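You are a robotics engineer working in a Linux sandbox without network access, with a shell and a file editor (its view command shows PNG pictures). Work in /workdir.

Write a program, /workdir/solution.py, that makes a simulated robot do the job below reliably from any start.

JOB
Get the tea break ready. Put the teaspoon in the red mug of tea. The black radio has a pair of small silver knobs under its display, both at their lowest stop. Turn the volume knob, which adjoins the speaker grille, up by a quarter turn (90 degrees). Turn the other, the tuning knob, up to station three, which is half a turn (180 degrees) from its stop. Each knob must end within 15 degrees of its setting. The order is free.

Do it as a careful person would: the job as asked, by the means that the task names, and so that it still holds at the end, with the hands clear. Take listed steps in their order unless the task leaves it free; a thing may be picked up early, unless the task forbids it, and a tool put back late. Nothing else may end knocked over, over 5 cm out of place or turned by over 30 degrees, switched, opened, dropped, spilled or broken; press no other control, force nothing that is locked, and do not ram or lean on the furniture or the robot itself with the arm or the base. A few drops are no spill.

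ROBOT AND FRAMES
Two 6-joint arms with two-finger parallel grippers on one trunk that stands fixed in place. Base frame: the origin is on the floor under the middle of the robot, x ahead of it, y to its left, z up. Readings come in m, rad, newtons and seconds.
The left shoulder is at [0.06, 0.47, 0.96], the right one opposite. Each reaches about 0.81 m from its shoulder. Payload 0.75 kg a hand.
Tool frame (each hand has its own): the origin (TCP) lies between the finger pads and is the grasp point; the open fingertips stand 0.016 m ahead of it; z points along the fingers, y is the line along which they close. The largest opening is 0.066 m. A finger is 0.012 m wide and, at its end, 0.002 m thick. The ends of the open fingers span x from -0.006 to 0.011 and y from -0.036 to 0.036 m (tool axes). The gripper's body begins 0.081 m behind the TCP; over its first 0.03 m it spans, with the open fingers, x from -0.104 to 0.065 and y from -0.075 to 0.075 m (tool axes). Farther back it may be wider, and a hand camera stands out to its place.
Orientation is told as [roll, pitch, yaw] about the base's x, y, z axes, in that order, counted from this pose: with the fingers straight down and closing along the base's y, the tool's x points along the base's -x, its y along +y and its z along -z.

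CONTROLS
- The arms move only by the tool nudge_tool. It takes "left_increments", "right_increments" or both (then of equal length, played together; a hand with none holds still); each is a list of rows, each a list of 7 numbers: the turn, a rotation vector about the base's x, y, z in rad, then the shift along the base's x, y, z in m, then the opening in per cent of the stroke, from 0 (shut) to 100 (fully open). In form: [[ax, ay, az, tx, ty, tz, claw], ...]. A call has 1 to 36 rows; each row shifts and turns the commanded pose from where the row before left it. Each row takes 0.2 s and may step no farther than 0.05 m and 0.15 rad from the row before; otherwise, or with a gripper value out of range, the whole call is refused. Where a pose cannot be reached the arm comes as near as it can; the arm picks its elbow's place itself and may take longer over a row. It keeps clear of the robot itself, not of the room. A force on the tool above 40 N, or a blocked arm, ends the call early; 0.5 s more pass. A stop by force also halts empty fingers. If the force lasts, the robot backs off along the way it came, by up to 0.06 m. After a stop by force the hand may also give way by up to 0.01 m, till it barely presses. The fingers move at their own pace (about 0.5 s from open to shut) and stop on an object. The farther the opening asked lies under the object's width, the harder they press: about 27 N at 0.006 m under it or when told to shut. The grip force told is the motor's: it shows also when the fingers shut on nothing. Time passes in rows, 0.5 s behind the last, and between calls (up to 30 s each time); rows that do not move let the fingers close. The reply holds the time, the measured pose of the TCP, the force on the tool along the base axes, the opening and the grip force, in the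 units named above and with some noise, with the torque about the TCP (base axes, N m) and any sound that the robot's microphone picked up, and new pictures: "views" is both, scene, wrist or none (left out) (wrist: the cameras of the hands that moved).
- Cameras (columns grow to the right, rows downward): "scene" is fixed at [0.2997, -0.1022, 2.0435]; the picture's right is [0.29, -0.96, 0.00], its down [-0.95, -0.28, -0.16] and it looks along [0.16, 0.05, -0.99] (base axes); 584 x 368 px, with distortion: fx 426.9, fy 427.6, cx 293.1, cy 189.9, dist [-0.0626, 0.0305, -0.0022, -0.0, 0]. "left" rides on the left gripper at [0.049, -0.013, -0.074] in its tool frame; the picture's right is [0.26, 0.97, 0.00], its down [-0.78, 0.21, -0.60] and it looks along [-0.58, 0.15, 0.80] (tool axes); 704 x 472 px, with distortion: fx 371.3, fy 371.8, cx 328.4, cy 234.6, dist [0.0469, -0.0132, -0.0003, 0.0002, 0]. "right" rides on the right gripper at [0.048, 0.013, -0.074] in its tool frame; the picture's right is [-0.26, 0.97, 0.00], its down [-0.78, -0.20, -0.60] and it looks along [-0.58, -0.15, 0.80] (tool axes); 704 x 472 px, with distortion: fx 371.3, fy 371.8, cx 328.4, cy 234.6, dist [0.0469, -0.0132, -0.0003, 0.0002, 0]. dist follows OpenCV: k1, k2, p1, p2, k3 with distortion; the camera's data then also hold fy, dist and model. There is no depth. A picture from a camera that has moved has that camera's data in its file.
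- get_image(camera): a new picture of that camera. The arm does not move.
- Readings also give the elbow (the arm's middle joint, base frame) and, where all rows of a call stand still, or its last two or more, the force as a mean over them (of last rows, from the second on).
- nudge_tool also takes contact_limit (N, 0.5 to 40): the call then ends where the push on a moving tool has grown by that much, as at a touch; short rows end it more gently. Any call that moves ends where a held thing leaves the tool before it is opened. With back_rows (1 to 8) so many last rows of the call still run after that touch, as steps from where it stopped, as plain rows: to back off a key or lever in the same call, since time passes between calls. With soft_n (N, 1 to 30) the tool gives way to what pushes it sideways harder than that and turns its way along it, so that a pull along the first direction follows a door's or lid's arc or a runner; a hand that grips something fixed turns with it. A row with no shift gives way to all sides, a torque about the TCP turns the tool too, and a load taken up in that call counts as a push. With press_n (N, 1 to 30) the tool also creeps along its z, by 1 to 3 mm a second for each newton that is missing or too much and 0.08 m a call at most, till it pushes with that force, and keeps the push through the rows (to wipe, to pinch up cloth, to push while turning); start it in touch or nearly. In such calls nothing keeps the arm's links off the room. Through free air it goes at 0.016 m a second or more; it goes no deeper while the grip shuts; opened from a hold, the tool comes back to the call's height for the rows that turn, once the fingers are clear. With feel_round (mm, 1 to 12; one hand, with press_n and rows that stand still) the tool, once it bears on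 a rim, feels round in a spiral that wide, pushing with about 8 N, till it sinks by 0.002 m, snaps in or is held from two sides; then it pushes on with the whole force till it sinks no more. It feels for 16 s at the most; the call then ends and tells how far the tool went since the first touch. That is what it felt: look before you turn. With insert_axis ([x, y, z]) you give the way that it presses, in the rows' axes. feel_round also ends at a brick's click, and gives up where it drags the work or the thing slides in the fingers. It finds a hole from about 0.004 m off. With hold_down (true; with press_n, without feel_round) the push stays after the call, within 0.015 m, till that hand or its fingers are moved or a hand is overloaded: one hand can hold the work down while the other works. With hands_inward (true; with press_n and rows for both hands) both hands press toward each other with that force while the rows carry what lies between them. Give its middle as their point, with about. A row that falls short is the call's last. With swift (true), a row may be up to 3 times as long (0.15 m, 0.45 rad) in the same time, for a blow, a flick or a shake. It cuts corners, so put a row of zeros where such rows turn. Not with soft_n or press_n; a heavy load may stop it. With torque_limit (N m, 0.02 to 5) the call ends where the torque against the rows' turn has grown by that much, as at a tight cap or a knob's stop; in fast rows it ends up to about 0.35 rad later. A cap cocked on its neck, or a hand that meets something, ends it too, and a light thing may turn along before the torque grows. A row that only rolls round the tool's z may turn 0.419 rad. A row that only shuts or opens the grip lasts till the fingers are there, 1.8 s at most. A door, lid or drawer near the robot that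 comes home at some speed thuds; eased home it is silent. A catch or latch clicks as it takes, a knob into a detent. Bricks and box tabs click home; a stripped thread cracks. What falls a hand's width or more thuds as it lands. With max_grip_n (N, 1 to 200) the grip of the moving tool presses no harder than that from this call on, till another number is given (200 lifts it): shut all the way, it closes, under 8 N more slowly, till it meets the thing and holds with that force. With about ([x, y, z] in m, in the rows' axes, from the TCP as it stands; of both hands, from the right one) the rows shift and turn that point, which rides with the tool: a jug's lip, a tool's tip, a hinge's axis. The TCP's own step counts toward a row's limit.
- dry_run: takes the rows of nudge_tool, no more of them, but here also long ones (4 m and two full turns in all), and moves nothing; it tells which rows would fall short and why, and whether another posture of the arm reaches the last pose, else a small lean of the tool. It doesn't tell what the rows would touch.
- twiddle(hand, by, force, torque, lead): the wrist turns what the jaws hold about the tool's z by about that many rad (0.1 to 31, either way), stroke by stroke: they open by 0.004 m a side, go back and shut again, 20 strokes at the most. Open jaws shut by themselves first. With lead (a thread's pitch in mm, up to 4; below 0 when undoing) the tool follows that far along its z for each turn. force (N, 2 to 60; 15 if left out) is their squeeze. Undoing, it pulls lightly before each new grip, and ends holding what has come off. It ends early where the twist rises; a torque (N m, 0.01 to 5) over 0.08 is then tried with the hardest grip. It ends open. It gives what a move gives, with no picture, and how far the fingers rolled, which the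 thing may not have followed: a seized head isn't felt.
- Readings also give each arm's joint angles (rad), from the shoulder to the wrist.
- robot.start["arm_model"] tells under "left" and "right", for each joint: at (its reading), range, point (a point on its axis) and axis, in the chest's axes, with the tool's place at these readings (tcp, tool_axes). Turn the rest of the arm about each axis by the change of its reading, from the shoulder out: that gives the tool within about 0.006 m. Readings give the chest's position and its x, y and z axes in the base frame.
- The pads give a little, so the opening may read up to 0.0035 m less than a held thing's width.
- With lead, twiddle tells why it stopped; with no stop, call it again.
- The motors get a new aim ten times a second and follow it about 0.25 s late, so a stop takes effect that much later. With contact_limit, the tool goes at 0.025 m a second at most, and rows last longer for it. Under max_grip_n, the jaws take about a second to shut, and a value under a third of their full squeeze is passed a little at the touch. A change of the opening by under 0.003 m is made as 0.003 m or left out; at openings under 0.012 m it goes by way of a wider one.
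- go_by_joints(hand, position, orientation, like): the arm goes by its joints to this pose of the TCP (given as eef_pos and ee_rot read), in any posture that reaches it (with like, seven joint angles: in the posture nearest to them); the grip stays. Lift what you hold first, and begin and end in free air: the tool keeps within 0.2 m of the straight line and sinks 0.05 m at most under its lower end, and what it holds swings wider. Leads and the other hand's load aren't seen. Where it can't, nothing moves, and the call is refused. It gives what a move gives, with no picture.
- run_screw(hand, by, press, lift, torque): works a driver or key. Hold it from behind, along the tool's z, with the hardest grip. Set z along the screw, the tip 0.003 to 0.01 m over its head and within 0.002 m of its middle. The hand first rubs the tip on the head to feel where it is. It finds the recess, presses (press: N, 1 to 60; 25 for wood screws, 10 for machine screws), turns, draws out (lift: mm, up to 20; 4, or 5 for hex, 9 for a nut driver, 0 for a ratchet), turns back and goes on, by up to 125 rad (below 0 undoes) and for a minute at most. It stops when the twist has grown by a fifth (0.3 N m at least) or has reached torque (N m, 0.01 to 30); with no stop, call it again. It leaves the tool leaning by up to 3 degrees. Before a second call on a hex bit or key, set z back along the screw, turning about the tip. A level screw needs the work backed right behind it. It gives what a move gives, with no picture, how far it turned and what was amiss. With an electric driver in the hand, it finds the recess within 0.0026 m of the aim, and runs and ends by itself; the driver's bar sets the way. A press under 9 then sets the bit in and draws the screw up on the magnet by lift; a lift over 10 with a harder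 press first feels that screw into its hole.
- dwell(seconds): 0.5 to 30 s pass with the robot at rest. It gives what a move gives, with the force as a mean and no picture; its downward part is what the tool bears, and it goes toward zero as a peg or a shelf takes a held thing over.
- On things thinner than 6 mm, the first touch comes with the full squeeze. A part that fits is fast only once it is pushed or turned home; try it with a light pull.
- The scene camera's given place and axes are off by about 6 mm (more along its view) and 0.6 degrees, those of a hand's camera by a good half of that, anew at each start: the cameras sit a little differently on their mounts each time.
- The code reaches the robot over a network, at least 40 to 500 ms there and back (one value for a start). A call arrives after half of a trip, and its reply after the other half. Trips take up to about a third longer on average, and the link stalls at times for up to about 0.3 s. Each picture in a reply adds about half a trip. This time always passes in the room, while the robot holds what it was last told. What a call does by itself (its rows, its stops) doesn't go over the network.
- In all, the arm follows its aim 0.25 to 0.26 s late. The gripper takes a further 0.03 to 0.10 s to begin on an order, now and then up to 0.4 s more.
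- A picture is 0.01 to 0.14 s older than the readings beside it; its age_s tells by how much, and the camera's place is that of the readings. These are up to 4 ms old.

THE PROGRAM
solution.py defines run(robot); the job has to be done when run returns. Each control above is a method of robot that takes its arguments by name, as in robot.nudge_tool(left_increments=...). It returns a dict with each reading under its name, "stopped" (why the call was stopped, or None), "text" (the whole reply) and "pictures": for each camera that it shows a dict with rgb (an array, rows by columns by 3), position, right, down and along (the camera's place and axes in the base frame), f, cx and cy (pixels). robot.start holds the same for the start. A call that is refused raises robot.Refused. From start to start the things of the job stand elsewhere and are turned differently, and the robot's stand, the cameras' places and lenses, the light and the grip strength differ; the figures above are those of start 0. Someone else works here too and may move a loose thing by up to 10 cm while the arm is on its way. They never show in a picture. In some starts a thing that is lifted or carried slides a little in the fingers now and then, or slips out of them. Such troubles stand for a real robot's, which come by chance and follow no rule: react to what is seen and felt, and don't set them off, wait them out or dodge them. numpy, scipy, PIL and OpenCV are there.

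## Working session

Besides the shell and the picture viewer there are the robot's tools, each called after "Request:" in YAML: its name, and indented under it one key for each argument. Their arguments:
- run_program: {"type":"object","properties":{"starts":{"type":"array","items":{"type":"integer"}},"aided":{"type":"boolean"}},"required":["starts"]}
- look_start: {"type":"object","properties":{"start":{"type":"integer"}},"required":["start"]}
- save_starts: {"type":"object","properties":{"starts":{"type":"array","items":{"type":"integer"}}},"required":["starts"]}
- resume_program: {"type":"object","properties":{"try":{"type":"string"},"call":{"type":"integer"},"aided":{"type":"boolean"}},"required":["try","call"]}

Start 0 reads:
time: 0.0
left_eef_pos: [0.3013, 0.47, 1.1883]
left_ee_rot: [0.002, 0.007, 0.002]
left_contact_force: [-0.2, 0.2, 0.0]
left_wrist_torque: [0.01, 0.05, 0.02]
left_grip_width: 0.066
left_grip_force: 0.0
left_joint angles: [0.002, -0.297, 0.0, 1.442, -0.002, 2.004, 0.002]
left_elbow: [0.029, 0.4699, 1.2638]
right_eef_pos: [0.2629, -0.1228, 1.1918]
right_ee_rot: [-0.008, 0.005, 0.002]
right_contact_force: [0.3, -0.3, 0.5]
right_wrist_torque: [0.01, 0.05, -0.01]
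right_grip_width: 0.066
right_grip_force: 0.1
right_joint angles: [1.042, 0.34, 0.0, 0.634, 0.002, 2.178, 1.04]
right_elbow: [0.139, -0.3352, 1.2229]
chest position: [0.0, -0.0, 0.9602]
chest axes: [[1.0, 0.0, 0.0], [0.0, 1.0, 0.0], [0.0, 0.0, 1.0]]
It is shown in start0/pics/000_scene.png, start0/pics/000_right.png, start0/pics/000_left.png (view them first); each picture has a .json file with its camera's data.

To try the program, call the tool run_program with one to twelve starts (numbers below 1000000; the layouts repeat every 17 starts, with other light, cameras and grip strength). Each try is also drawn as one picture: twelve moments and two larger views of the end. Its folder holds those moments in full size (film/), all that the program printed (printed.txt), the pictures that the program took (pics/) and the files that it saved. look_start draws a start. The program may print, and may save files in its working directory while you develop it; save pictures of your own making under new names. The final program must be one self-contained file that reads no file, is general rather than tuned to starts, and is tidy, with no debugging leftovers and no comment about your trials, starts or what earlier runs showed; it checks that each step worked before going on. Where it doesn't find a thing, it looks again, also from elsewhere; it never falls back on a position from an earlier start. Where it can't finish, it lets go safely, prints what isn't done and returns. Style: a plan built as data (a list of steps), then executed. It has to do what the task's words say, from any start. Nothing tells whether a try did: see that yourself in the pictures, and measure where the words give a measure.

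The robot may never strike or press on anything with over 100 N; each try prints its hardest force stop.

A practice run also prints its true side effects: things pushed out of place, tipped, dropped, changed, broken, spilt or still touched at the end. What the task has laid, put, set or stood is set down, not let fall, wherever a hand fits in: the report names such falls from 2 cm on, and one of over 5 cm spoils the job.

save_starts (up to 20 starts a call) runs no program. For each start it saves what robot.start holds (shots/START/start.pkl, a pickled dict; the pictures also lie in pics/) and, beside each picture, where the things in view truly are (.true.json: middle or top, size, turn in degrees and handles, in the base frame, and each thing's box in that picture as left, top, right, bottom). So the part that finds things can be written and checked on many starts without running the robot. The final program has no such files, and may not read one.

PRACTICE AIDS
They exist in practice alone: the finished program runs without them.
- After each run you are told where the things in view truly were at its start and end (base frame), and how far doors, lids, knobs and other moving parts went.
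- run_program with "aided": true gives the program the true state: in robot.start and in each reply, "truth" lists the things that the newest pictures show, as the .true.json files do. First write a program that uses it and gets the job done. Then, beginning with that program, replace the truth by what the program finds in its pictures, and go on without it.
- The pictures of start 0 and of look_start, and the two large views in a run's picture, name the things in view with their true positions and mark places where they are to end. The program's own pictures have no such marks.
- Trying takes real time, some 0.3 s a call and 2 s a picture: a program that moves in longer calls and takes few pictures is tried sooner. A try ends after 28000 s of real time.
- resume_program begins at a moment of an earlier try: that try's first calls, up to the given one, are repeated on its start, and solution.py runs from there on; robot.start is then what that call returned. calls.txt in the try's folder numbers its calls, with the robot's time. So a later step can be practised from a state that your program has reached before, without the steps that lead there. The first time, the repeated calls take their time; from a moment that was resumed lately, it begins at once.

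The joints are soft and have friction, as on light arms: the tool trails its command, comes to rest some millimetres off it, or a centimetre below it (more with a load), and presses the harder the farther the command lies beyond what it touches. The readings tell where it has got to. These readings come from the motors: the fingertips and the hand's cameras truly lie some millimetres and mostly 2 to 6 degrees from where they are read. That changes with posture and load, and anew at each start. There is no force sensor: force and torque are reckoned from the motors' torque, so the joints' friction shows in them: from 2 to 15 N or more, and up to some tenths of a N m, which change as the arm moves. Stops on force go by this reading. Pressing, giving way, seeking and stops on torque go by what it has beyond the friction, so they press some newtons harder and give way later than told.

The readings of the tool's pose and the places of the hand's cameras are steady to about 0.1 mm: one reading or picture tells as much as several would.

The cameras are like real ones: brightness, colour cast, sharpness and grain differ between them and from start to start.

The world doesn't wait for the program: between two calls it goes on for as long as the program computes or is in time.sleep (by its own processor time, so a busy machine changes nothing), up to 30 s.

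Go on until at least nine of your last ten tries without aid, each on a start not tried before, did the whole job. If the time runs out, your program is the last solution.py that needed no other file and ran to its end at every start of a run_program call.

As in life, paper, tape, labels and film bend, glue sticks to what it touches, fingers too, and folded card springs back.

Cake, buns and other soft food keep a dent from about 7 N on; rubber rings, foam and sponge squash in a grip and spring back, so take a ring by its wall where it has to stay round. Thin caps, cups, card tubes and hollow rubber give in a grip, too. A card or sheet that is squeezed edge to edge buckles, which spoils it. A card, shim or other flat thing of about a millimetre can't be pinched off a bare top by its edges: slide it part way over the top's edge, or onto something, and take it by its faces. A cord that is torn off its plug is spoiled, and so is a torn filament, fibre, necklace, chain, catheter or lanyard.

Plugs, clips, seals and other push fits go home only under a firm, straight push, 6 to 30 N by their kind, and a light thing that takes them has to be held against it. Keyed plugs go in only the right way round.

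```bash
cd /workdir; ls -laR . | head -50; cat start0/pics/*.json; nproc; python3 -c "import cv2, scipy, numpy; print(cv2.__version__, scipy.__version__, numpy.__version__)"; pip list 2>/dev/null
```

```text
.:
total 16
drwxr-xr-x  4 agent agent 4096 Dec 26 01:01 .
drwxr-xr-x 22 root  root  4096 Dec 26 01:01 ..
drwxr-xr-x  2 agent agent 4096 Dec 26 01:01 pics
drwxr-xr-x  3 agent agent 4096 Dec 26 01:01 start0

./pics:
total 8
drwxr-xr-x 2 agent agent 4096 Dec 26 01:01 .
drwxr-xr-x 4 agent agent 4096 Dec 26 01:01 ..

./start0:
total 12
drwxr-xr-x 3 agent agent 4096 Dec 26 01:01 .
drwxr-xr-x 4 agent agent 4096 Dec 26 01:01 ..
drwxr-xr-x 2 agent agent 4096 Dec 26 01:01 pics

./start0/pics:
total 1196
drwxr-xr-x 2 agent agent   4096 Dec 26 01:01 .
drwxr-xr-x 3 agent agent   4096 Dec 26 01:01 ..
-rw-r--r-- 1 agent agent    276 Jan  1  1970 000_left.json
-rw-r--r-- 1 agent agent 427177 Jan  1  1970 000_left.png
-rw-r--r-- 1 agent agent    277 Jan  1  1970 000_right.json
-rw-r--r-- 1 agent agent 434522 Jan  1  1970 000_right.png
-rw-r--r-- 1 agent agent    276 Jan  1  1970 000_scene.json
-rw-r--r-- 1 agent agent 332259 Jan  1  1970 000_scene.png
{"position": [0.252, 0.4574, 1.2618], "right": [-0.2567, 0.9665, 0.0023], "down": [0.7794, 0.2056, 0.5917], "along": [0.5715, 0.1537, -0.8061], "f": 371.3, "cx": 328.4, "cy": 234.6, "fy": 371.8, "dist": [0.0469, -0.0132, -0.0003, 0.0002, 0], "model": "radial", "age_s": 0.039}{"position": [0.2167, -0.1099, 1.265], "right": [0.2555, 0.9667, -0.0119], "down": [0.779, -0.1986, 0.5948], "along": [0.5726, -0.1612, -0.8037], "f": 371.3, "cx": 328.4, "cy": 234.6, "fy": 371.8, "dist": [0.0469, -0.0132, -0.0003, 0.0002, 0], "model": "radial", "age_s": 0.02}{"position": [0.2997, -0.1022, 2.0435], "right": [0.2859, -0.9583, 0.0], "down": [-0.9456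, -0.2821, -0.1619], "along": [0.1552, 0.0463, -0.9868], "f": 426.9, "cx": 293.1, "cy": 189.9, "fy": 427.6, "dist": [-0.0626, 0.0305, -0.0022, -0.0, 0], "model": "radial", "age_s": 0.038}2
4.12.0 1.16.1 2.3.5
```

View /workdir/start0/pics/000_scene.png

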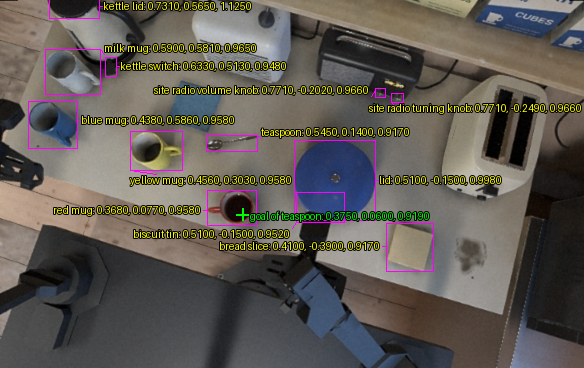

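View /workdir/start0/pics/000_right.png

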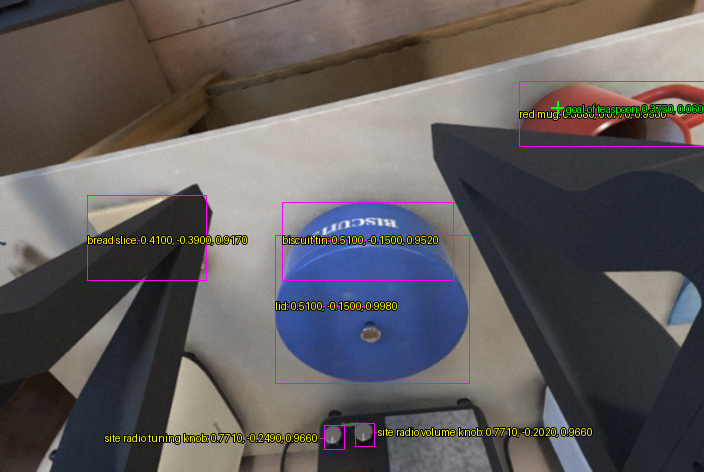

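View /workdir/start0/pics/000_left.png

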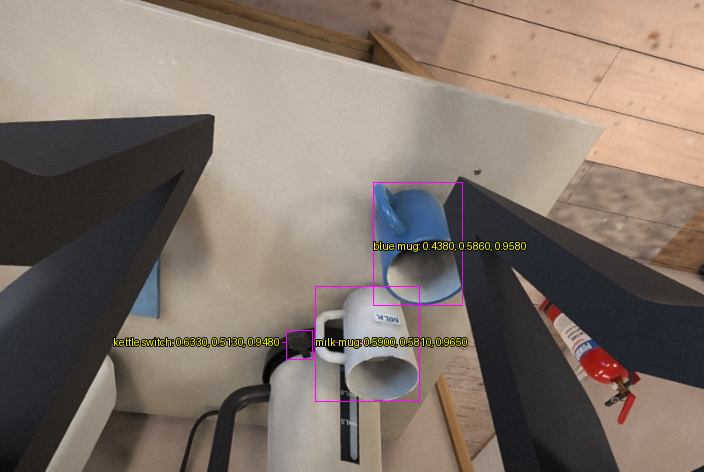

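Request:
save_starts:
  starts: [0,1,2,3,4,5,6,7,8,9,10,11,12,13,14,15,16]

```text
shots/0: start.pkl, pics/000_scene.true.json, pics/000_right.true.json, pics/000_left.true.json
shots/1: start.pkl, pics/000_scene.true.json, pics/000_right.true.json, pics/000_left.true.json
shots/2: start.pkl, pics/000_scene.true.json, pics/000_right.true.json, pics/000_left.true.json
shots/3: start.pkl, pics/000_scene.true.json, pics/000_right.true.json, pics/000_left.true.json
shots/4: start.pkl, pics/000_scene.true.json, pics/000_right.true.json, pics/000_left.true.json
shots/5: start.pkl, pics/000_scene.true.json, pics/000_right.true.json, pics/000_left.true.json
shots/6: start.pkl, pics/000_scene.true.json, pics/000_right.true.json, pics/000_left.true.json
shots/7: start.pkl, pics/000_scene.true.json, pics/000_right.true.json, pics/000_left.true.json
shots/8: start.pkl, pics/000_scene.true.json, pics/000_right.true.json, pics/000_left.true.json
shots/9: start.pkl, pics/000_scene.true.json, pics/000_right.true.json, pics/000_left.true.json
shots/10: start.pkl, pics/000_scene.true.json, pics/000_right.true.json, pics/000_left.true.json
shots/11: start.pkl, pics/000_scene.true.json, pics/000_right.true.json, pics/000_left.true.json
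shots/12: start.pkl, pics/000_scene.true.json, pics/000_right.true.json, pics/000_left.true.json
shots/13: start.pkl, pics/000_scene.true.json, pics/000_right.true.json, pics/000_left.true.json
shots/14: start.pkl, pics/000_scene.true.json, pics/000_right.true.json, pics/000_left.true.json
shots/15: start.pkl, pics/000_scene.true.json, pics/000_right.true.json, pics/000_left.true.json
shots/16: start.pkl, pics/000_scene.true.json, pics/000_right.true.json, pics/000_left.true.json
```

```bash
cd /workdir; ls -R shots/0; cat shots/0/pics/000_scene.true.json; python3 -c "
import pickle
d=pickle.load(open('shots/0/start.pkl','rb'))
for k,v in d.items():
    if k=='pictures':
        for c,p in v.items(): print(c,{a:(b if a!='rgb' else b.shape) for a,b in p.items()})
    else: print(k,v)
"
```

```text
shots/0:
pics
start.pkl

shots/0/pics:
000_left.json
000_left.png
000_left.true.json
000_right.json
000_right.png
000_right.true.json
000_scene.json
000_scene.png
000_scene.true.json
{"time_s": 0.0, "things": [{"name": "teaspoon", "centre": [0.545, 0.14, 0.917], "size": [0.14, 0.029, 0.014], "yaw": 120.0, "tilt": 0, "foot_top_z": [0.91, 0.924], "handles": [[0.555, 0.123, 0.917]], "box": [206, 135, 257, 151]}, {"name": "red mug", "centre": [0.368, 0.077, 0.958], "size": [0.119, 0.08, 0.095], "yaw": 111.0, "tilt": 0, "foot_top_z": [0.91, 1.005], "handles": [[0.35, 0.126, 0.964]], "box": [207, 190, 256, 225]}, {"name": "site radio volume knob", "centre": [0.771, -0.202, 0.966], "handles": [[0.769, -0.202, 0.966]], "moves": "turns", "axis": [1.0, 0.0, 0.0], "pivot": [0.779, -0.202, 0.966], "now": 0.0, "shut_open": [0.0, 270.0], "box": [375, 88, 385, 97]}, {"name": "site radio tuning knob", "centre": [0.771, -0.249, 0.966], "handles": [[0.769, -0.249, 0.966]], "moves": "turns", "axis":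 [1.0, 0.0, 0.0], "pivot": [0.779, -0.249, 0.966], "now": 0.0, "shut_open": [0.0, 270.0], "box": [391, 93, 403, 102]}, {"name": "blue mug", "centre": [0.438, 0.586, 0.958], "size": [0.119, 0.08, 0.095], "yaw": -130.0, "tilt": 0, "foot_top_z": [0.91, 1.005], "handles": [[0.404, 0.546, 0.964]], "box": [28, 101, 77, 148]}, {"name": "lid", "centre": [0.51, -0.15, 0.998], "size": [0.202, 0.202, 0.034], "yaw": -90.0, "tilt": 0, "foot_top_z": [0.981, 1.015], "handles": [[0.51, -0.15, 1.01]], "box": [294, 140, 375, 220]}, {"name": "yellow mug", "centre": [0.456, 0.303, 0.958], "size": [0.119, 0.08, 0.095], "yaw": -70.0, "tilt": 0, "foot_top_z": [0.91, 1.005], "handles": [[0.474, 0.253, 0.964]], "box": [130, 131, 182, 170]}, {"name": "biscuit tin", "centre": [0.51, -0.15, 0.952], "size": [0.196, 0.196, 0.085], "yaw": -90.0, "tilt": 0, "foot_top_z": [0.91, 0.995], "box": [296, 192, 344, 222]}, {"name": "milk mug", "centre": [0.59, 0.581, 0.965], "size": [0.117, 0.078, 0.11], "yaw": -90.0, "tilt": 0, "foot_top_z": [0.91, 1.02], "handles": [[0.59, 0.53, 0.973]], "box": [45, 49, 100, 94]}, {"name": "bread slice", "centre": [0.41, -0.39, 0.917], "corners": [[0.459, -0.439, 0.917], [0.459, -0.341, 0.916], [0.361, -0.341, 0.917], [0.361, -0.439, 0.917]], "top_z": 0.923, "box": [386, 223, 433, 271]}, {"name": "kettle switch", "centre": [0.633, 0.513, 0.948], "handles": [[0.629, 0.51, 0.952]], "moves": "turns", "axis": [0.5, -0.87, 0.0], "pivot": [0.667, 0.532, 0.948], "now": 0.0, "shut_open": [0.0, 14.0], "box": [105, 57, 116, 76]}, {"name": "kettle lid", "centre": [0.731, 0.565, 1.125], "handles": [[0.73, 0.581, 1.148]], "moves": "turns", "axis": [1.0, 0.0, 0.0], "pivot": [0.73, 0.506, 1.125], "now": -0.0, "shut_open": [0.0, 82.0], "box": [49, -1, 99, 18]}]}stopped None
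text time: 0.0
left_eef_pos: [0.3013, 0.47, 1.1883]
left_ee_rot: [0.002, 0.007, 0.002]
left_contact_force: [-0.2, 0.2, 0.0]
left_wrist_torque: [0.01, 0.05, 0.02]
left_grip_width: 0.066
left_grip_force: 0.0
left_joint angles: [0.002, -0.297, 0.0, 1.442, -0.002, 2.004, 0.002]
left_elbow: [0.029, 0.4699, 1.2638]
right_eef_pos: [0.2629, -0.1228, 1.1918]
right_ee_rot: [-0.008, 0.005, 0.002]
right_contact_force: [0.3, -0.3, 0.5]
right_wrist_torque: [0.01, 0.05, -0.01]
right_grip_width: 0.066
right_grip_force: 0.1
right_joint angles: [1.042, 0.34, 0.0, 0.634, 0.002, 2.178, 1.04]
right_elbow: [0.139, -0.3352, 1.2229]
chest position: [0.0, -0.0, 0.9602]
chest axes: [[1.0, 0.0, 0.0], [0.0, 1.0, 0.0], [0.0, 0.0, 1.0]]
time 0.0
left_eef_pos [0.3013, 0.47, 1.1883]
left_ee_rot [0.002, 0.007, 0.002]
left_contact_force [-0.2, 0.2, 0.0]
left_wrist_torque [0.01, 0.05, 0.02]
left_grip_width 0.066
left_grip_force 0.0
left_joint angles [0.002, -0.297, 0.0, 1.442, -0.002, 2.004, 0.002]
left_elbow [0.029, 0.4699, 1.2638]
right_eef_pos [0.2629, -0.1228, 1.1918]
right_ee_rot [-0.008, 0.005, 0.002]
right_contact_force [0.3, -0.3, 0.5]
right_wrist_torque [0.01, 0.05, -0.01]
right_grip_width 0.066
right_grip_force 0.1
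right_joint angles [1.042, 0.34, 0.0, 0.634, 0.002, 2.178, 1.04]
right_elbow [0.139, -0.3352, 1.2229]
chest position [0.0, -0.0, 0.9602]
chest axes [[1.0, 0.0, 0.0], [0.0, 1.0, 0.0], [0.0, 0.0, 1.0]]
scene {'position': array([ 0.2997, -0.1022,  2.0435]), 'right': array([ 0.2859, -0.9583,  0.    ]), 'down': array([-0.9456, -0.2821, -0.1619]), 'along': array([ 0.1552,  0.0463, -0.9868]), 'f': 426.9, 'cx': 293.1, 'cy': 189.9, 'fy': 427.6, 'dist': array([-0.0626,  0.0305, -0.0022, -0.    ,  0.    ]), 'model': 'radial', 'age_s': 0.038, 'rgb': (368, 584, 3)}
right {'position': array([ 0.2167, -0.1099,  1.265 ]), 'right': array([ 0.2555,  0.9667, -0.0119]), 'down': array([ 0.779 , -0.1986,  0.5948]), 'along': array([ 0.5726, -0.1612, -0.8037]), 'f': 371.3, 'cx': 328.4, 'cy': 234.6, 'fy': 371.8, 'dist': array([ 0.0469, -0.0132, -0.0003,  0.0002,  0.    ]), 'model': 'radial', 'age_s': 0.02, 'rgb': (472, 704, 3)}
left {'position': array([0.252 , 0.4574, 1.2618]), 'right': array([-0.2567,  0.9665,  0.0023]), 'down': array([0.7794, 0.2056, 0.5917]), 'along': array([ 0.5715,  0.1537, -0.8061]), 'f': 371.3, 'cx': 328.4, 'cy': 234.6, 'fy': 371.8, 'dist': array([ 0.0469, -0.0132, -0.0003,  0.0002,  0.    ]), 'model': 'radial', 'age_s': 0.039, 'rgb': (472, 704, 3)}
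arm_model {'left': {'at': [0.0014, -0.29618, 0.0, 1.44094, -0.00227, 2.00451, 0.00209], 'range': [[-3.05433, 3.05433], [-1.81514, 1.22173], [0.0, 0.0], [0.03491, 3.10669], [-3.05433, 3.05433], [-1.8326, 2.19911], [-3.05433, 3.05433]], 'point': [[0.06, 0.47, -0.0481], [0.06, 0.47, 0.0], [0.06, 0.47, 0.0], [0.0294, 0.47, 0.3043], [0.2115, 0.4698, 0.387], [0.3026, 0.4696, 0.4283], [0.3018, 0.4699, 0.3235]], 'axis': [[0.0, 0.0, -1.0], [0.0015, 1.0, 0.0], [0.0, 0.0, 0.0], [0.0015, 1.0, 0.0], [-0.9106, 0.0013, -0.4132], [0.0005, 1.0, 0.0021], [0.0077, -0.0021, 1.0]], 'slides': [False, False, False, False, False, False, False], 'tcp': [0.3011, 0.4701, 0.2285], 'tool_axes': [[-1.0, -0.0025, 0.0069], [-0.0025, 1.0, 0.0021], [-0.0069, 0.0021, -1.0]]}, 'right': {'at': [1.04161, 0.34051, 0.0, 0.63355, 0.00105, 2.17904, 1.03969], 'range': [[-3.05433, 3.05433], [-1.81514, 1.22173], [0.0, 0.0], [0.03491, 3.10669], [-3.05433, 3.05433], [-1.8326, 2.19911], [-3.05433, 3.05433]], 'point': [[0.06, -0.47, -0.048], [0.06, -0.47, 0.0], [0.06, -0.47, 0.0], [0.1389, -0.3351, 0.2629], [0.2224, -0.1922, 0.3753], [0.2642, -0.1208, 0.4315], [0.2635, -0.1218, 0.3267]], 'axis': [[0.0, 0.0, 1.0], [-0.8632, 0.5048, 0.0], [0.0, 0.0, 0.0], [-0.8632, 0.5048, 0.0], [0.4176, 0.7141, 0.5619], [-0.8635, 0.5043, 0.0009], [-0.0066, -0.0095, -0.9999]], 'slides': [False, False, False, False, False, False, False], 'tcp': [0.2629, -0.1227, 0.2317], 'tool_axes': [[-1.0, -0.0018, 0.0058], [-0.0018, 1.0, -0.0095], [-0.0058, -0.0095, -0.9999]]}}
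```

```bash
cd /workdir; mkdir -p v; python3 -c "
import pickle,cv2,numpy as np
ims=[]
for s in range(17):
    d=pickle.load(open(f'shots/{s}/start.pkl','rb'))
    im=d['pictures']['scene']['rgb'][:,:,::-1].copy()
    print(s,im.shape,d['pictures']['scene']['position'],d['pictures']['scene']['f'], d['left_eef_pos'],d['right_eef_pos'],d['chest position'] if 'chest position' in d else None)
    cv2.putText(im,str(s),(5,25),0,0.8,(0,255,255),2)
    ims.append(im)
ims.append(np.zeros_like(ims[0]))
for k in range(3):
    a=ims[k*6:k*6+6]
    cv2.imwrite(f'v/m{k}.png',np.vstack([np.hstack(a[i*3:i*3+3]) for i in range(2)]))
"
```

```text
0 (368, 584, 3) [ 0.2997 -0.1022  2.0435] 426.9 [0.3013, 0.47, 1.1883] [0.2629, -0.1228, 1.1918] [0.0, -0.0, 0.9602]
1 (368, 584, 3) [ 0.1381 -0.1931  1.9896] 467.4 [0.3003, 0.4697, 1.1581] [0.3004, -0.4706, 1.1584] [0.0, 0.0, 0.96]
2 (368, 584, 3) [ 0.2311 -0.1438  2.025 ] 467.4 [0.3007, 0.4706, 1.1872] [0.3047, -0.1806, 1.1923] [-0.0001, 0.0001, 0.9598]
3 (368, 584, 3) [0.2686 0.3708 1.9975] 452.2 [0.3012, 0.4696, 1.1888] [0.2641, -0.1197, 1.1915] [-0.0, -0.0001, 0.9598]
4 (368, 584, 3) [ 0.2604 -0.0839  2.0444] 441.8 [0.3012, 0.4699, 1.1898] [0.2887, -0.2061, 1.1927] [0.0002, -0.0, 0.9599]
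5 (368, 584, 3) [ 0.2124 -0.1641  1.9452] 467.4 [0.2674, 0.114, 1.191] [0.2621, -0.125, 1.1917] [0.0, -0.0001, 0.96]
6 (368, 584, 3) [ 0.1177 -0.0575  1.9885] 467.4 [0.3009, 0.47, 1.1891] [0.2768, -0.221, 1.1922] [0.0001, -0.0001, 0.9598]
7 (368, 584, 3) [0.2608 0.2779 2.0834] 395.9 [0.3012, 0.4695, 1.19] [0.2527, -0.1434, 1.1924] [0.0001, -0.0, 0.9601]
8 (368, 584, 3) [ 0.1694 -0.1671  2.0333] 463.1 [0.3007, 0.4706, 1.1879] [0.2966, -0.1942, 1.1923] [-0.0, -0.0001, 0.9601]
9 (368, 584, 3) [0.1198 0.0598 1.9942] 467.4 [0.301, 0.4697, 1.1866] [0.2652, -0.1174, 1.1907] [-0.0001, -0.0, 0.9601]
10 (368, 584, 3) [ 0.1713 -0.07    1.9781] 467.4 [0.3007, 0.4703, 1.1901] [0.2588, -0.1318, 1.192] [0.0001, -0.0001, 0.96]
11 (368, 584, 3) [0.1852 0.1433 2.0763] 360.1 [0.3006, 0.4699, 1.1899] [0.2799, -0.2174, 1.192] [0.0, 0.0001, 0.96]
12 (368, 584, 3) [ 0.205  -0.2092  2.05  ] 467.4 [0.3009, 0.4696, 1.1896] [0.2942, -0.1981, 1.1926] [0.0, 0.0001, 0.9599]
13 (368, 584, 3) [0.081  0.0582 2.0298] 383.5 [0.3009, 0.4701, 1.1896] [0.3021, -0.2902, 1.193] [-0.0001, 0.0, 0.96]
14 (368, 584, 3) [0.176  0.0508 2.0268] 365.7 [0.3008, 0.4704, 1.1916] [0.3003, -0.189, 1.1924] [-0.0001, 0.0002, 0.9599]
15 (368, 584, 3) [0.1905 0.0764 2.0068] 370.6 [0.3006, 0.4697, 1.1878] [0.2532, -0.142, 1.1918] [0.0, -0.0001, 0.9601]
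16 (368, 584, 3) [0.1013 0.0234 2.0806] 418.1 [0.3008, 0.4705, 1.1896] [0.2825, -0.2144, 1.1927] [0.0001, -0.0001, 0.9598]
```

View /workdir/v/m0.png

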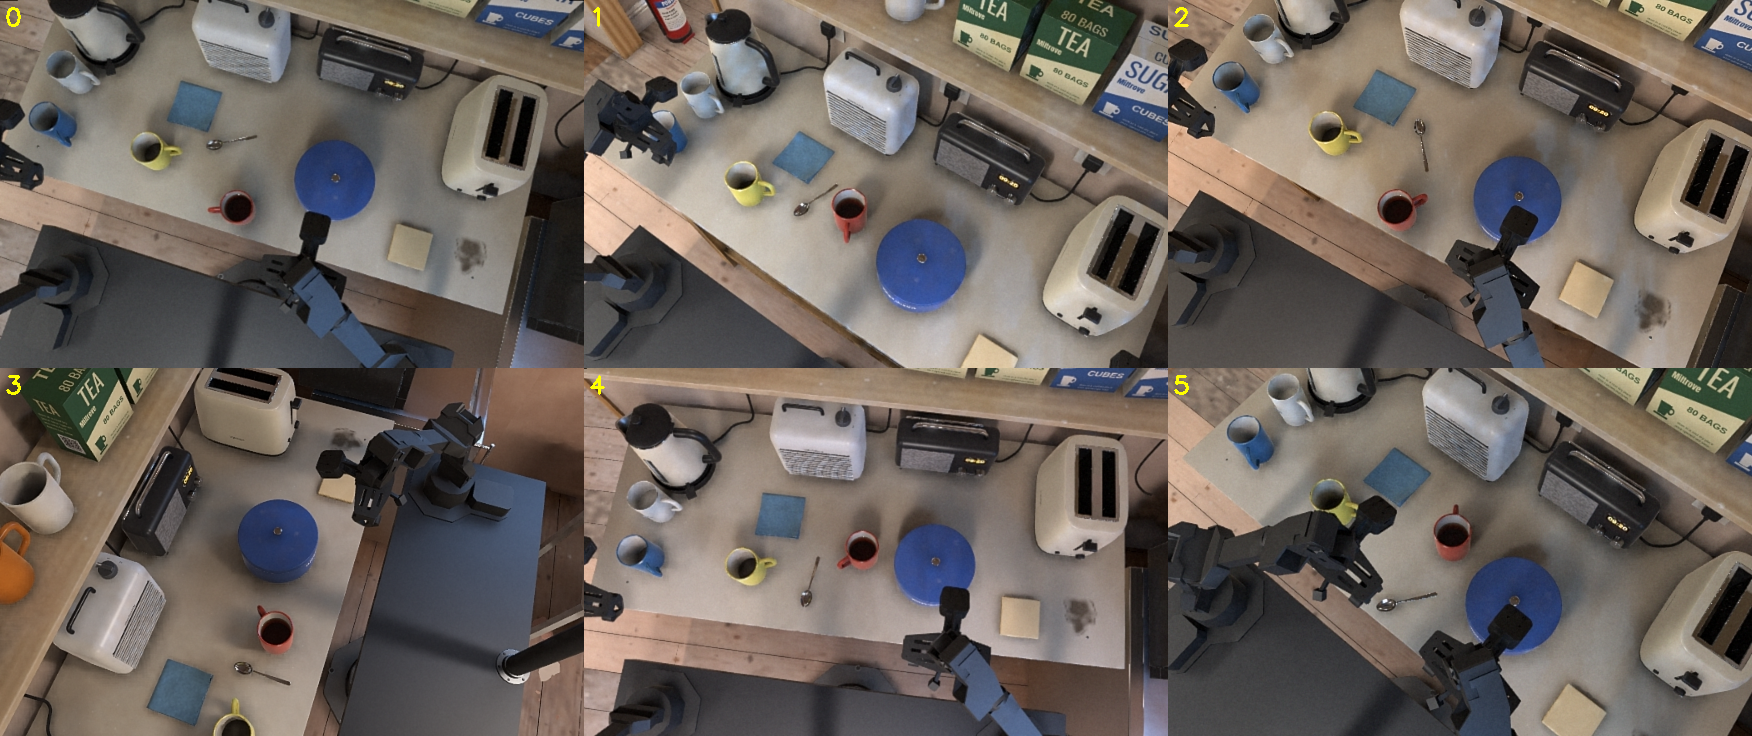

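View /workdir/v/m1.png

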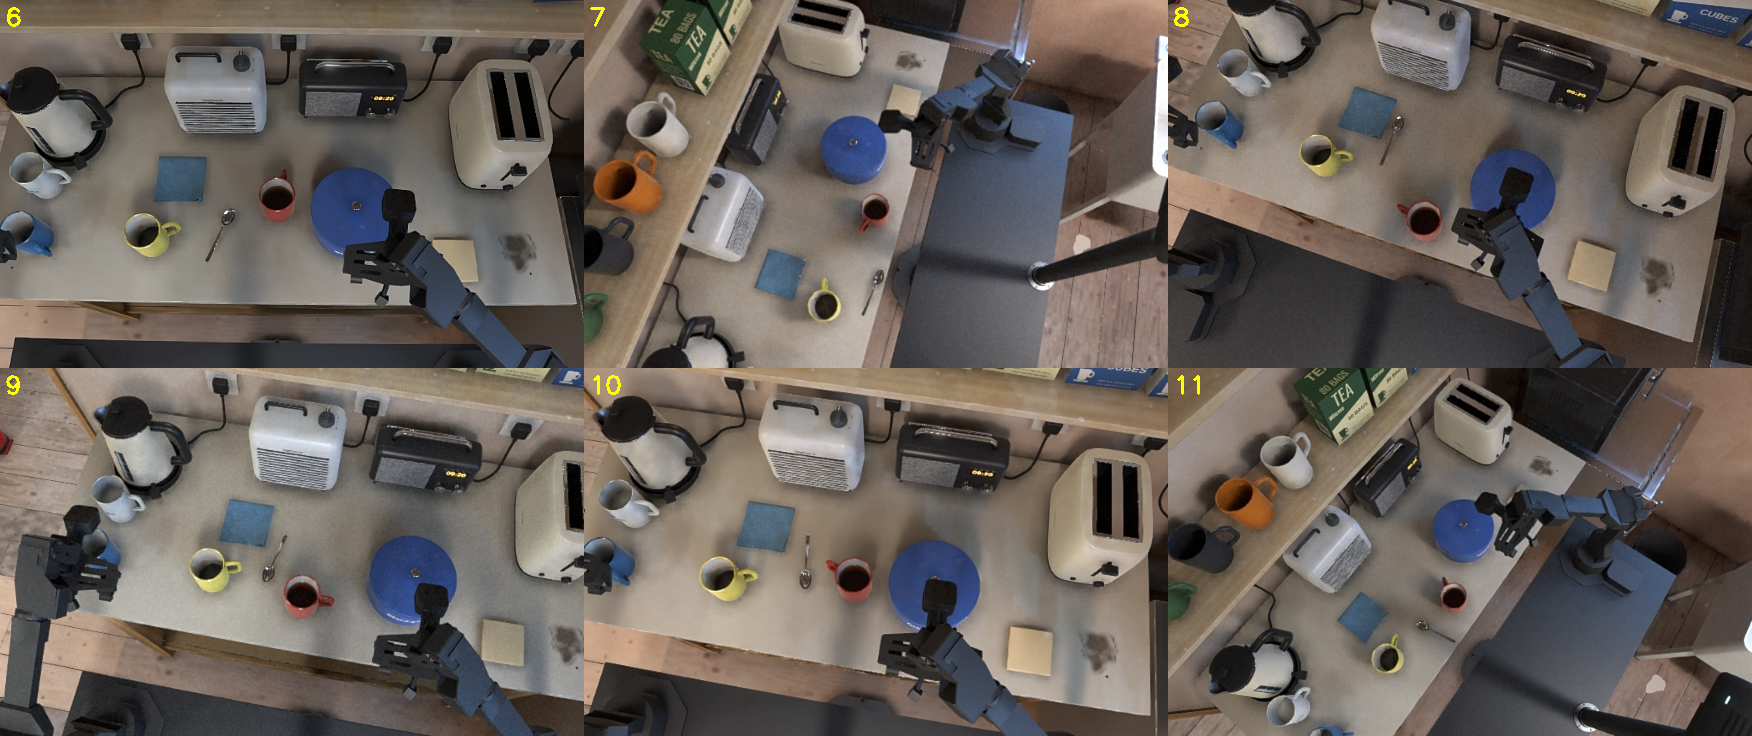

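View /workdir/v/m2.png

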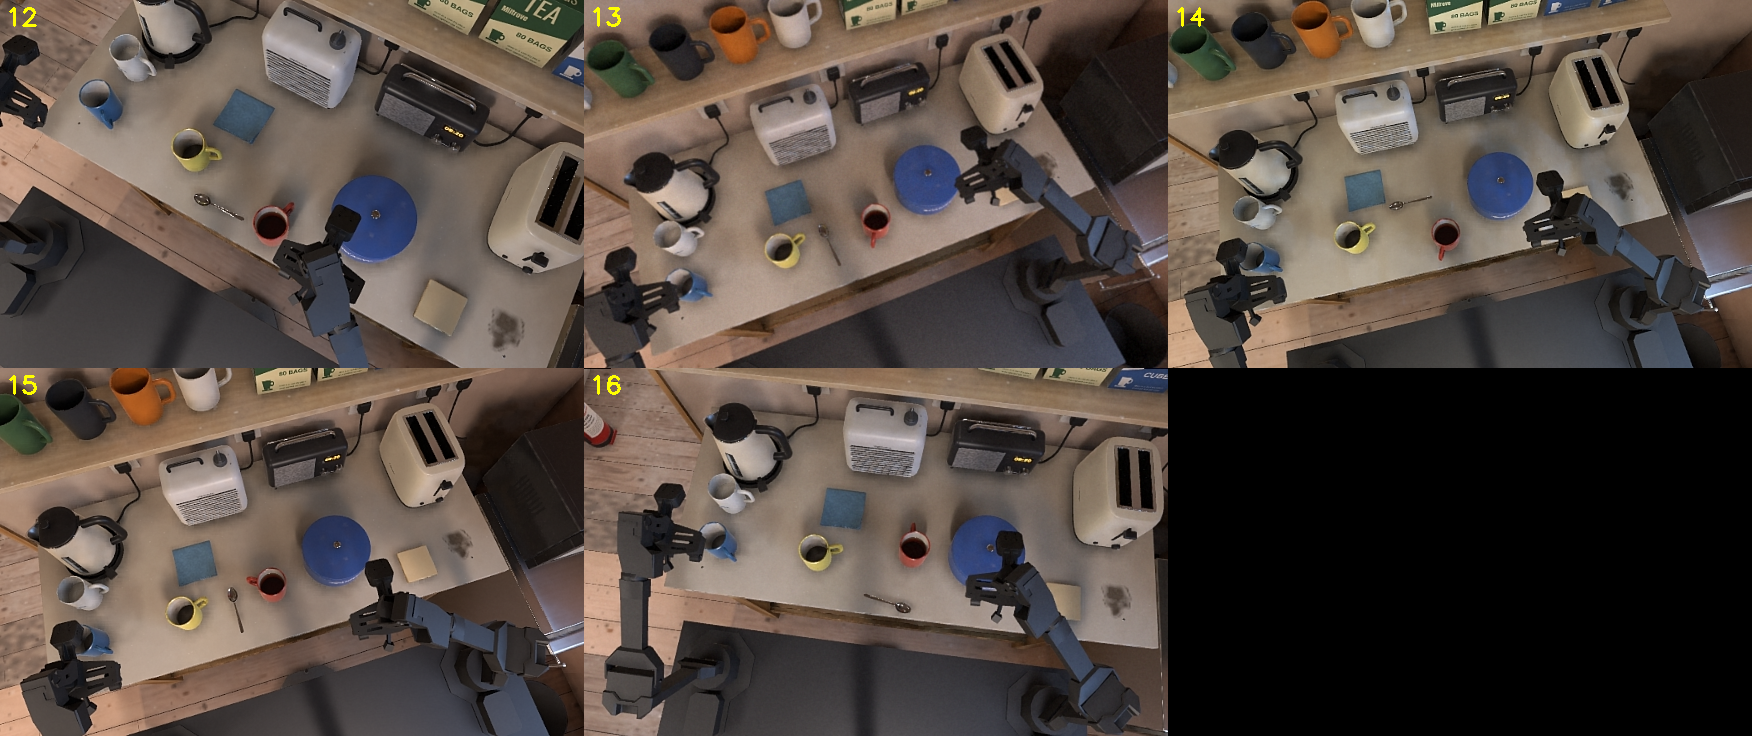

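```bash
cd /workdir; python3 -c "
import json
for s in range(17):
    T={}
    for c in ['left','right','scene']:
        for t in json.load(open(f'shots/{s}/pics/000_{c}.true.json'))['things']: T[t['name']]=t
    print('==',s)
    for n,t in T.items():
        if any(k in n for k in ['teaspoon','red mug','knob']):
            print('  ',n,t['centre'],t.get('size'),t.get('yaw'),t.get('handles'),t.get('axis'),t.get('shut_open'),t.get('foot_top_z'))
    print('     ',[(n,t['centre'][:2],t.get('foot_top_z',[0,0])[1]) for n,t in T.items() if not any(k in n for k in ['teaspoon','red mug','radio'])])
"
```

```text
== 0
   teaspoon [0.545, 0.14, 0.917] [0.14, 0.029, 0.014] 120.0 [[0.555, 0.123, 0.917]] None None [0.91, 0.924]
   red mug [0.368, 0.077, 0.958] [0.119, 0.08, 0.095] 111.0 [[0.35, 0.126, 0.964]] None None [0.91, 1.005]
   site radio volume knob [0.771, -0.202, 0.966] None None [[0.769, -0.202, 0.966]] [1.0, 0.0, 0.0] [0.0, 270.0] None
   site radio tuning knob [0.771, -0.249, 0.966] None None [[0.769, -0.249, 0.966]] [1.0, 0.0, 0.0] [0.0, 270.0] None
      [('blue mug', [0.438, 0.586], 1.005), ('lid', [0.51, -0.15], 1.015), ('yellow mug', [0.456, 0.303], 1.005), ('biscuit tin', [0.51, -0.15], 0.995), ('milk mug', [0.59, 0.581], 1.02), ('bread slice', [0.41, -0.39], 0), ('kettle switch', [0.633, 0.513], 0), ('kettle lid', [0.731, 0.565], 0)]
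== 1
   teaspoon [0.478, 0.215, 0.917] [0.14, 0.029, 0.014] 164.0 [[0.497, 0.21, 0.917]] None None [0.91, 0.924]
   red mug [0.465, 0.101, 0.958] [0.119, 0.08, 0.095] -153.0 [[0.419, 0.077, 0.964]] None None [0.91, 1.005]
   site radio volume knob [0.721, -0.152, 0.966] None None [[0.719, -0.152, 0.966]] [1.0, 0.0, 0.0] [0.0, 270.0] None
   site radio tuning knob [0.721, -0.199, 0.966] None None [[0.719, -0.199, 0.966]] [1.0, 0.0, 0.0] [0.0, 270.0] None
      [('yellow mug', [0.406, 0.353], 1.005), ('bread slice', [0.36, -0.34], 0), ('blue mug', [0.388, 0.636], 1.005), ('toaster browning dial', [0.532, -0.48], 0), ('toaster cancel button', [0.535, -0.42], 0), ('milk mug', [0.54, 0.631], 1.02), ('toaster lever', [0.641, -0.45], 0), ('kettle switch', [0.583, 0.563], 0), ('blue dish cloth', [0.56, 0.32], 0), ('toaster', [0.672, -0.45], 1.1), ('kettle lid', [0.681, 0.615], 0), ('kettle', [0.68, 0.587], 1.122)]
== 2
   teaspoon [0.542, 0.12, 0.917] [0.14, 0.029, 0.014] 38.0 [[0.527, 0.108, 0.917]] None None [0.91, 0.924]
   red mug [0.376, 0.07, 0.958] [0.119, 0.08, 0.095] -35.0 [[0.419, 0.04, 0.964]] None None [0.91, 1.005]
   site radio volume knob [0.771, -0.202, 0.966] None None [[0.769, -0.202, 0.966]] [1.0, 0.0, 0.0] [0.0, 270.0] None
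   site radio tuning knob [0.771, -0.249, 0.966] None None [[0.769, -0.249, 0.966]] [1.0, 0.0, 0.0] [0.0, 270.0] None
      [('lid', [0.51, -0.15], 1.015), ('blue mug', [0.438, 0.586], 1.005), ('yellow mug', [0.456, 0.302], 1.005), ('biscuit tin', [0.51, -0.15], 0.995), ('bread slice', [0.41, -0.39], 0), ('milk mug', [0.59, 0.581], 1.02), ('kettle switch', [0.634, 0.512], 0)]
== 3
   teaspoon [0.392, 0.224, 0.917] [0.14, 0.029, 0.014] 0.0 [[0.373, 0.224, 0.917]] None None [0.91, 0.924]
   red mug [0.403, 0.119, 0.958] [0.119, 0.08, 0.095] -38.0 [[0.444, 0.087, 0.964]] None None [0.91, 1.005]
   site radio volume knob [0.721, -0.152, 0.966] None None [[0.719, -0.152, 0.966]] [1.0, 0.0, 0.0] [0.0, 270.0] None
   site radio tuning knob [0.721, -0.199, 0.966] None None [[0.719, -0.199, 0.966]] [1.0, 0.0, 0.0] [0.0, 270.0] None
      [('lid', [0.46, -0.1], 1.015), ('yellow mug', [0.406, 0.352], 1.005), ('blue mug', [0.388, 0.636], 1.005), ('biscuit tin', [0.46, -0.1], 0.995), ('bread slice', [0.36, -0.34], 0), ('milk mug', [0.54, 0.631], 1.02), ('kettle switch', [0.584, 0.562], 0), ('blue dish cloth', [0.56, 0.32], 0), ('kettle', [0.68, 0.586], 1.122)]
== 4
   teaspoon [0.441, 0.108, 0.917] [0.14, 0.029, 0.014] 173.0 [[0.46, 0.106, 0.917]] None None [0.91, 0.924]
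   red mug [0.516, -0.004, 0.958] [0.119, 0.08, 0.095] 131.0 [[0.481, 0.035, 0.964]] None None [0.91, 1.005]
   site radio volume knob [0.771, -0.252, 0.966] None None [[0.769, -0.252, 0.966]] [1.0, 0.0, 0.0] [0.0, 270.0] None
   site radio tuning knob [0.771, -0.299, 0.966] None None [[0.769, -0.299, 0.966]] [1.0, 0.0, 0.0] [0.0, 270.0] None
      [('blue mug', [0.438, 0.536], 1.005), ('lid', [0.51, -0.2], 1.015), ('biscuit tin', [0.51, -0.2], 0.995), ('yellow mug', [0.456, 0.252], 1.005), ('milk mug', [0.59, 0.531], 1.02), ('bread slice', [0.41, -0.44], 0), ('kettle switch', [0.634, 0.462], 0), ('kettle lid', [0.731, 0.514], 0)]
== 5
   teaspoon [0.336, 0.096, 0.917] [0.14, 0.029, 0.014] 143.0 [[0.351, 0.084, 0.917]] None None [0.91, 0.924]
   red mug [0.52, 0.107, 0.958] [0.119, 0.08, 0.095] 32.0 [[0.564, 0.135, 0.964]] None None [0.91, 1.005]
   site radio volume knob [0.721, -0.152, 0.966] None None [[0.719, -0.152, 0.966]] [1.0, 0.0, 0.0] [0.0, 270.0] None
   site radio tuning knob [0.721, -0.199, 0.966] None None [[0.719, -0.199, 0.966]] [1.0, 0.0, 0.0] [0.0, 270.0] None
      [('lid', [0.46, -0.1], 1.015), ('biscuit tin', [0.46, -0.1], 0.995), ('yellow mug', [0.406, 0.353], 1.005), ('bread slice', [0.36, -0.34], 0), ('blue dish cloth', [0.56, 0.32], 0)]
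== 6
   teaspoon [0.417, 0.113, 0.917] [0.14, 0.029, 0.014] -24.0 [[0.399, 0.121, 0.917]] None None [0.91, 0.924]
   red mug [0.506, -0.028, 0.958] [0.119, 0.08, 0.095] -13.0 [[0.557, -0.04, 0.964]] None None [0.91, 1.005]
   site radio volume knob [0.721, -0.252, 0.966] None None [[0.719, -0.252, 0.966]] [1.0, 0.0, 0.0] [0.0, 270.0] None
   site radio tuning knob [0.721, -0.299, 0.966] None None [[0.719, -0.299, 0.966]] [1.0, 0.0, 0.0] [0.0, 270.0] None
      [('lid', [0.46, -0.2], 1.015), ('blue mug', [0.388, 0.536], 1.005), ('biscuit tin', [0.46, -0.2], 0.995), ('yellow mug', [0.406, 0.252], 1.005), ('milk mug', [0.54, 0.531], 1.02), ('bread slice', [0.36, -0.44], 0), ('kettle switch', [0.584, 0.462], 0), ('kettle lid', [0.681, 0.514], 0), ('kettle', [0.68, 0.486], 1.122)]
== 7
   teaspoon [0.287, 0.196, 0.917] [0.14, 0.029, 0.014] -98.0 [[0.289, 0.215, 0.917]] None None [0.91, 0.924]
   red mug [0.348, -0.01, 0.958] [0.119, 0.08, 0.095] 70.0 [[0.366, 0.04, 0.964]] None None [0.91, 1.005]
   site radio volume knob [0.721, -0.252, 0.966] None None [[0.719, -0.252, 0.966]] [1.0, 0.0, 0.0] [0.0, 270.0] None
   site radio tuning knob [0.721, -0.299, 0.966] None None [[0.719, -0.299, 0.966]] [1.0, 0.0, 0.0] [0.0, 270.0] None
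      [('blue mug', [0.388, 0.536], 1.005), ('lid', [0.46, -0.2], 1.015), ('yellow mug', [0.406, 0.252], 1.005), ('biscuit tin', [0.46, -0.2], 0.995), ('milk mug', [0.54, 0.531], 1.02), ('kettle switch', [0.584, 0.462], 0), ('kettle lid', [0.681, 0.514], 0), ('bread slice', [0.36, -0.44], 0), ('kettle', [0.68, 0.486], 1.122)]
== 8
   teaspoon [0.506, 0.133, 0.917] [0.14, 0.029, 0.014] -3.0 [[0.487, 0.134, 0.917]] None None [0.91, 0.924]
   red mug [0.331, -0.009, 0.958] [0.119, 0.08, 0.095] 79.0 [[0.341, 0.043, 0.964]] None None [0.91, 1.005]
   site radio volume knob [0.721, -0.252, 0.966] None None [[0.719, -0.252, 0.966]] [1.0, 0.0, 0.0] [0.0, 270.0] None
   site radio tuning knob [0.721, -0.299, 0.966] None None [[0.719, -0.299, 0.966]] [1.0, 0.0, 0.0] [0.0, 270.0] None
      [('lid', [0.46, -0.2], 1.015), ('blue mug', [0.388, 0.536], 1.005), ('biscuit tin', [0.46, -0.2], 0.995), ('yellow mug', [0.406, 0.252], 1.005), ('milk mug', [0.54, 0.531], 1.02), ('kettle switch', [0.584, 0.462], 0), ('bread slice', [0.36, -0.44], 0), ('kettle lid', [0.681, 0.514], 0), ('kettle', [0.68, 0.486], 1.122), ('blue dish cloth', [0.56, 0.22], 0)]
== 9
   teaspoon [0.527, 0.178, 0.917] [0.14, 0.029, 0.014] 168.0 [[0.546, 0.174, 0.917]] None None [0.91, 0.924]
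   red mug [0.424, 0.076, 0.958] [0.119, 0.08, 0.095] -90.0 [[0.425, 0.024, 0.964]] None None [0.91, 1.005]
   site radio volume knob [0.771, -0.202, 0.966] None None [[0.769, -0.202, 0.966]] [1.0, 0.0, 0.0] [0.0, 270.0] None
   site radio tuning knob [0.771, -0.249, 0.966] None None [[0.769, -0.249, 0.966]] [1.0, 0.0, 0.0] [0.0, 270.0] None
      [('blue mug', [0.438, 0.586], 1.005), ('lid', [0.51, -0.15], 1.015), ('yellow mug', [0.456, 0.302], 1.005), ('biscuit tin', [0.51, -0.15], 0.995), ('milk mug', [0.59, 0.581], 1.02), ('kettle switch', [0.634, 0.512], 0), ('bread slice', [0.41, -0.39], 0), ('kettle lid', [0.731, 0.564], 0)]
== 10
   teaspoon [0.487, 0.152, 0.917] [0.14, 0.029, 0.014] -170.0 [[0.506, 0.155, 0.917]] None None [0.91, 0.924]
   red mug [0.453, 0.043, 0.958] [0.119, 0.08, 0.095] 66.0 [[0.475, 0.091, 0.964]] None None [0.91, 1.005]
   site radio volume knob [0.721, -0.202, 0.966] None None [[0.719, -0.202, 0.966]] [1.0, 0.0, 0.0] [0.0, 270.0] None
   site radio tuning knob [0.721, -0.249, 0.966] None None [[0.719, -0.249, 0.966]] [1.0, 0.0, 0.0] [0.0, 270.0] None
      [('lid', [0.46, -0.15], 1.015), ('blue mug', [0.388, 0.586], 1.005), ('yellow mug', [0.406, 0.302], 1.005), ('biscuit tin', [0.46, -0.15], 0.995), ('milk mug', [0.54, 0.581], 1.02), ('kettle switch', [0.584, 0.512], 0), ('bread slice', [0.36, -0.39], 0), ('kettle lid', [0.681, 0.564], 0), ('blue dish cloth', [0.56, 0.27], 0), ('kettle', [0.68, 0.536], 1.122)]
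== 11
   teaspoon [0.338, 0.07, 0.917] [0.14, 0.029, 0.014] 9.0 [[0.319, 0.067, 0.917]] None None [0.91, 0.924]
   red mug [0.366, -0.051, 0.958] [0.119, 0.08, 0.095] -27.0 [[0.412, -0.075, 0.964]] None None [0.91, 1.005]
   site radio volume knob [0.721, -0.302, 0.966] None None [[0.719, -0.302, 0.966]] [1.0, 0.0, 0.0] [0.0, 270.0] None
   site radio tuning knob [0.721, -0.349, 0.966] None None [[0.719, -0.349, 0.966]] [1.0, 0.0, 0.0] [0.0, 270.0] None
      [('blue mug', [0.388, 0.486], 1.005), ('lid', [0.46, -0.25], 1.015), ('biscuit tin', [0.46, -0.25], 0.995), ('milk mug', [0.54, 0.481], 1.02), ('yellow mug', [0.406, 0.203], 1.005), ('kettle switch', [0.583, 0.413], 0), ('kettle lid', [0.681, 0.465], 0), ('bread slice', [0.36, -0.49], 0), ('kettle', [0.68, 0.437], 1.122)]
== 12
   teaspoon [0.364, 0.096, 0.917] [0.14, 0.029, 0.014] 94.0 [[0.365, 0.077, 0.917]] None None [0.91, 0.924]
   red mug [0.397, -0.055, 0.958] [0.119, 0.08, 0.095] -14.0 [[0.448, -0.068, 0.964]] None None [0.91, 1.005]
   site radio volume knob [0.771, -0.302, 0.966] None None [[0.769, -0.302, 0.966]] [1.0, 0.0, 0.0] [0.0, 270.0] None
   site radio tuning knob [0.771, -0.349, 0.966] None None [[0.769, -0.349, 0.966]] [1.0, 0.0, 0.0] [0.0, 270.0] None
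      [('blue mug', [0.438, 0.486], 1.005), ('lid', [0.51, -0.25], 1.015), ('biscuit tin', [0.51, -0.25], 0.995), ('milk mug', [0.59, 0.481], 1.02), ('yellow mug', [0.456, 0.202], 1.005), ('kettle switch', [0.634, 0.412], 0), ('bread slice', [0.41, -0.49], 0), ('kettle lid', [0.731, 0.464], 0)]
== 13
   teaspoon [0.383, 0.089, 0.917] [0.14, 0.029, 0.014] 6.0 [[0.364, 0.087, 0.917]] None None [0.91, 0.924]
   red mug [0.372, -0.05, 0.958] [0.119, 0.08, 0.095] 152.0 [[0.325, -0.025, 0.964]] None None [0.91, 1.005]
   site radio volume knob [0.721, -0.302, 0.966] None None [[0.719, -0.302, 0.966]] [1.0, 0.0, 0.0] [0.0, 270.0] None
   site radio tuning knob [0.721, -0.349, 0.966] None None [[0.719, -0.349, 0.966]] [1.0, 0.0, 0.0] [0.0, 270.0] None
      [('lid', [0.46, -0.25], 1.015), ('blue mug', [0.388, 0.486], 1.005), ('biscuit tin', [0.46, -0.25], 0.995), ('milk mug', [0.54, 0.481], 1.02), ('bread slice', [0.36, -0.49], 0), ('yellow mug', [0.406, 0.202], 1.005), ('kettle switch', [0.584, 0.412], 0), ('kettle lid', [0.681, 0.464], 0), ('kettle', [0.68, 0.436], 1.122)]
== 14
   teaspoon [0.535, 0.131, 0.917] [0.14, 0.029, 0.014] 93.0 [[0.536, 0.112, 0.917]] None None [0.91, 0.924]
   red mug [0.379, 0.052, 0.958] [0.119, 0.08, 0.095] 154.0 [[0.332, 0.075, 0.964]] None None [0.91, 1.005]
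   site radio volume knob [0.771, -0.202, 0.966] None None [[0.769, -0.202, 0.966]] [1.0, 0.0, 0.0] [0.0, 270.0] None
   site radio tuning knob [0.771, -0.249, 0.966] None None [[0.769, -0.249, 0.966]] [1.0, 0.0, 0.0] [0.0, 270.0] None
      [('lid', [0.51, -0.15], 1.015), ('blue mug', [0.438, 0.586], 1.005), ('yellow mug', [0.456, 0.302], 1.005), ('biscuit tin', [0.51, -0.15], 0.995), ('bread slice', [0.41, -0.39], 0), ('milk mug', [0.59, 0.581], 1.02), ('kettle switch', [0.634, 0.512], 0), ('kettle lid', [0.731, 0.564], 0)]
== 15
   teaspoon [0.43, 0.18, 0.917] [0.14, 0.029, 0.014] 0.0 [[0.411, 0.18, 0.917]] None None [0.91, 0.924]
   red mug [0.469, 0.075, 0.958] [0.119, 0.08, 0.095] 61.0 [[0.495, 0.121, 0.964]] None None [0.91, 1.005]
   site radio volume knob [0.771, -0.202, 0.966] None None [[0.769, -0.202, 0.966]] [1.0, 0.0, 0.0] [0.0, 270.0] None
   site radio tuning knob [0.771, -0.249, 0.966] None None [[0.769, -0.249, 0.966]] [1.0, 0.0, 0.0] [0.0, 270.0] None
      [('blue mug', [0.438, 0.586], 1.005), ('yellow mug', [0.456, 0.302], 1.005), ('lid', [0.51, -0.15], 1.015), ('biscuit tin', [0.51, -0.15], 0.995), ('milk mug', [0.59, 0.581], 1.02), ('bread slice', [0.41, -0.39], 0), ('kettle switch', [0.634, 0.512], 0), ('kettle lid', [0.731, 0.564], 0)]
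== 16
   teaspoon [0.296, 0.007, 0.917] [0.14, 0.029, 0.014] -103.0 [[0.3, 0.026, 0.917]] None None [0.91, 0.924]
   red mug [0.462, -0.046, 0.958] [0.119, 0.08, 0.095] 7.0 [[0.514, -0.039, 0.964]] None None [0.91, 1.005]
   site radio volume knob [0.721, -0.302, 0.966] None None [[0.719, -0.302, 0.966]] [1.0, 0.0, 0.0] [0.0, 270.0] None
   site radio tuning knob [0.721, -0.349, 0.966] None None [[0.719, -0.349, 0.966]] [1.0, 0.0, 0.0] [0.0, 270.0] None
      [('blue mug', [0.388, 0.486], 1.005), ('lid', [0.46, -0.25], 1.015), ('biscuit tin', [0.46, -0.25], 0.995), ('milk mug', [0.54, 0.481], 1.02), ('yellow mug', [0.406, 0.202], 1.005), ('kettle switch', [0.584, 0.412], 0), ('kettle lid', [0.681, 0.464], 0), ('bread slice', [0.36, -0.49], 0), ('kettle', [0.68, 0.436], 1.122)]
```

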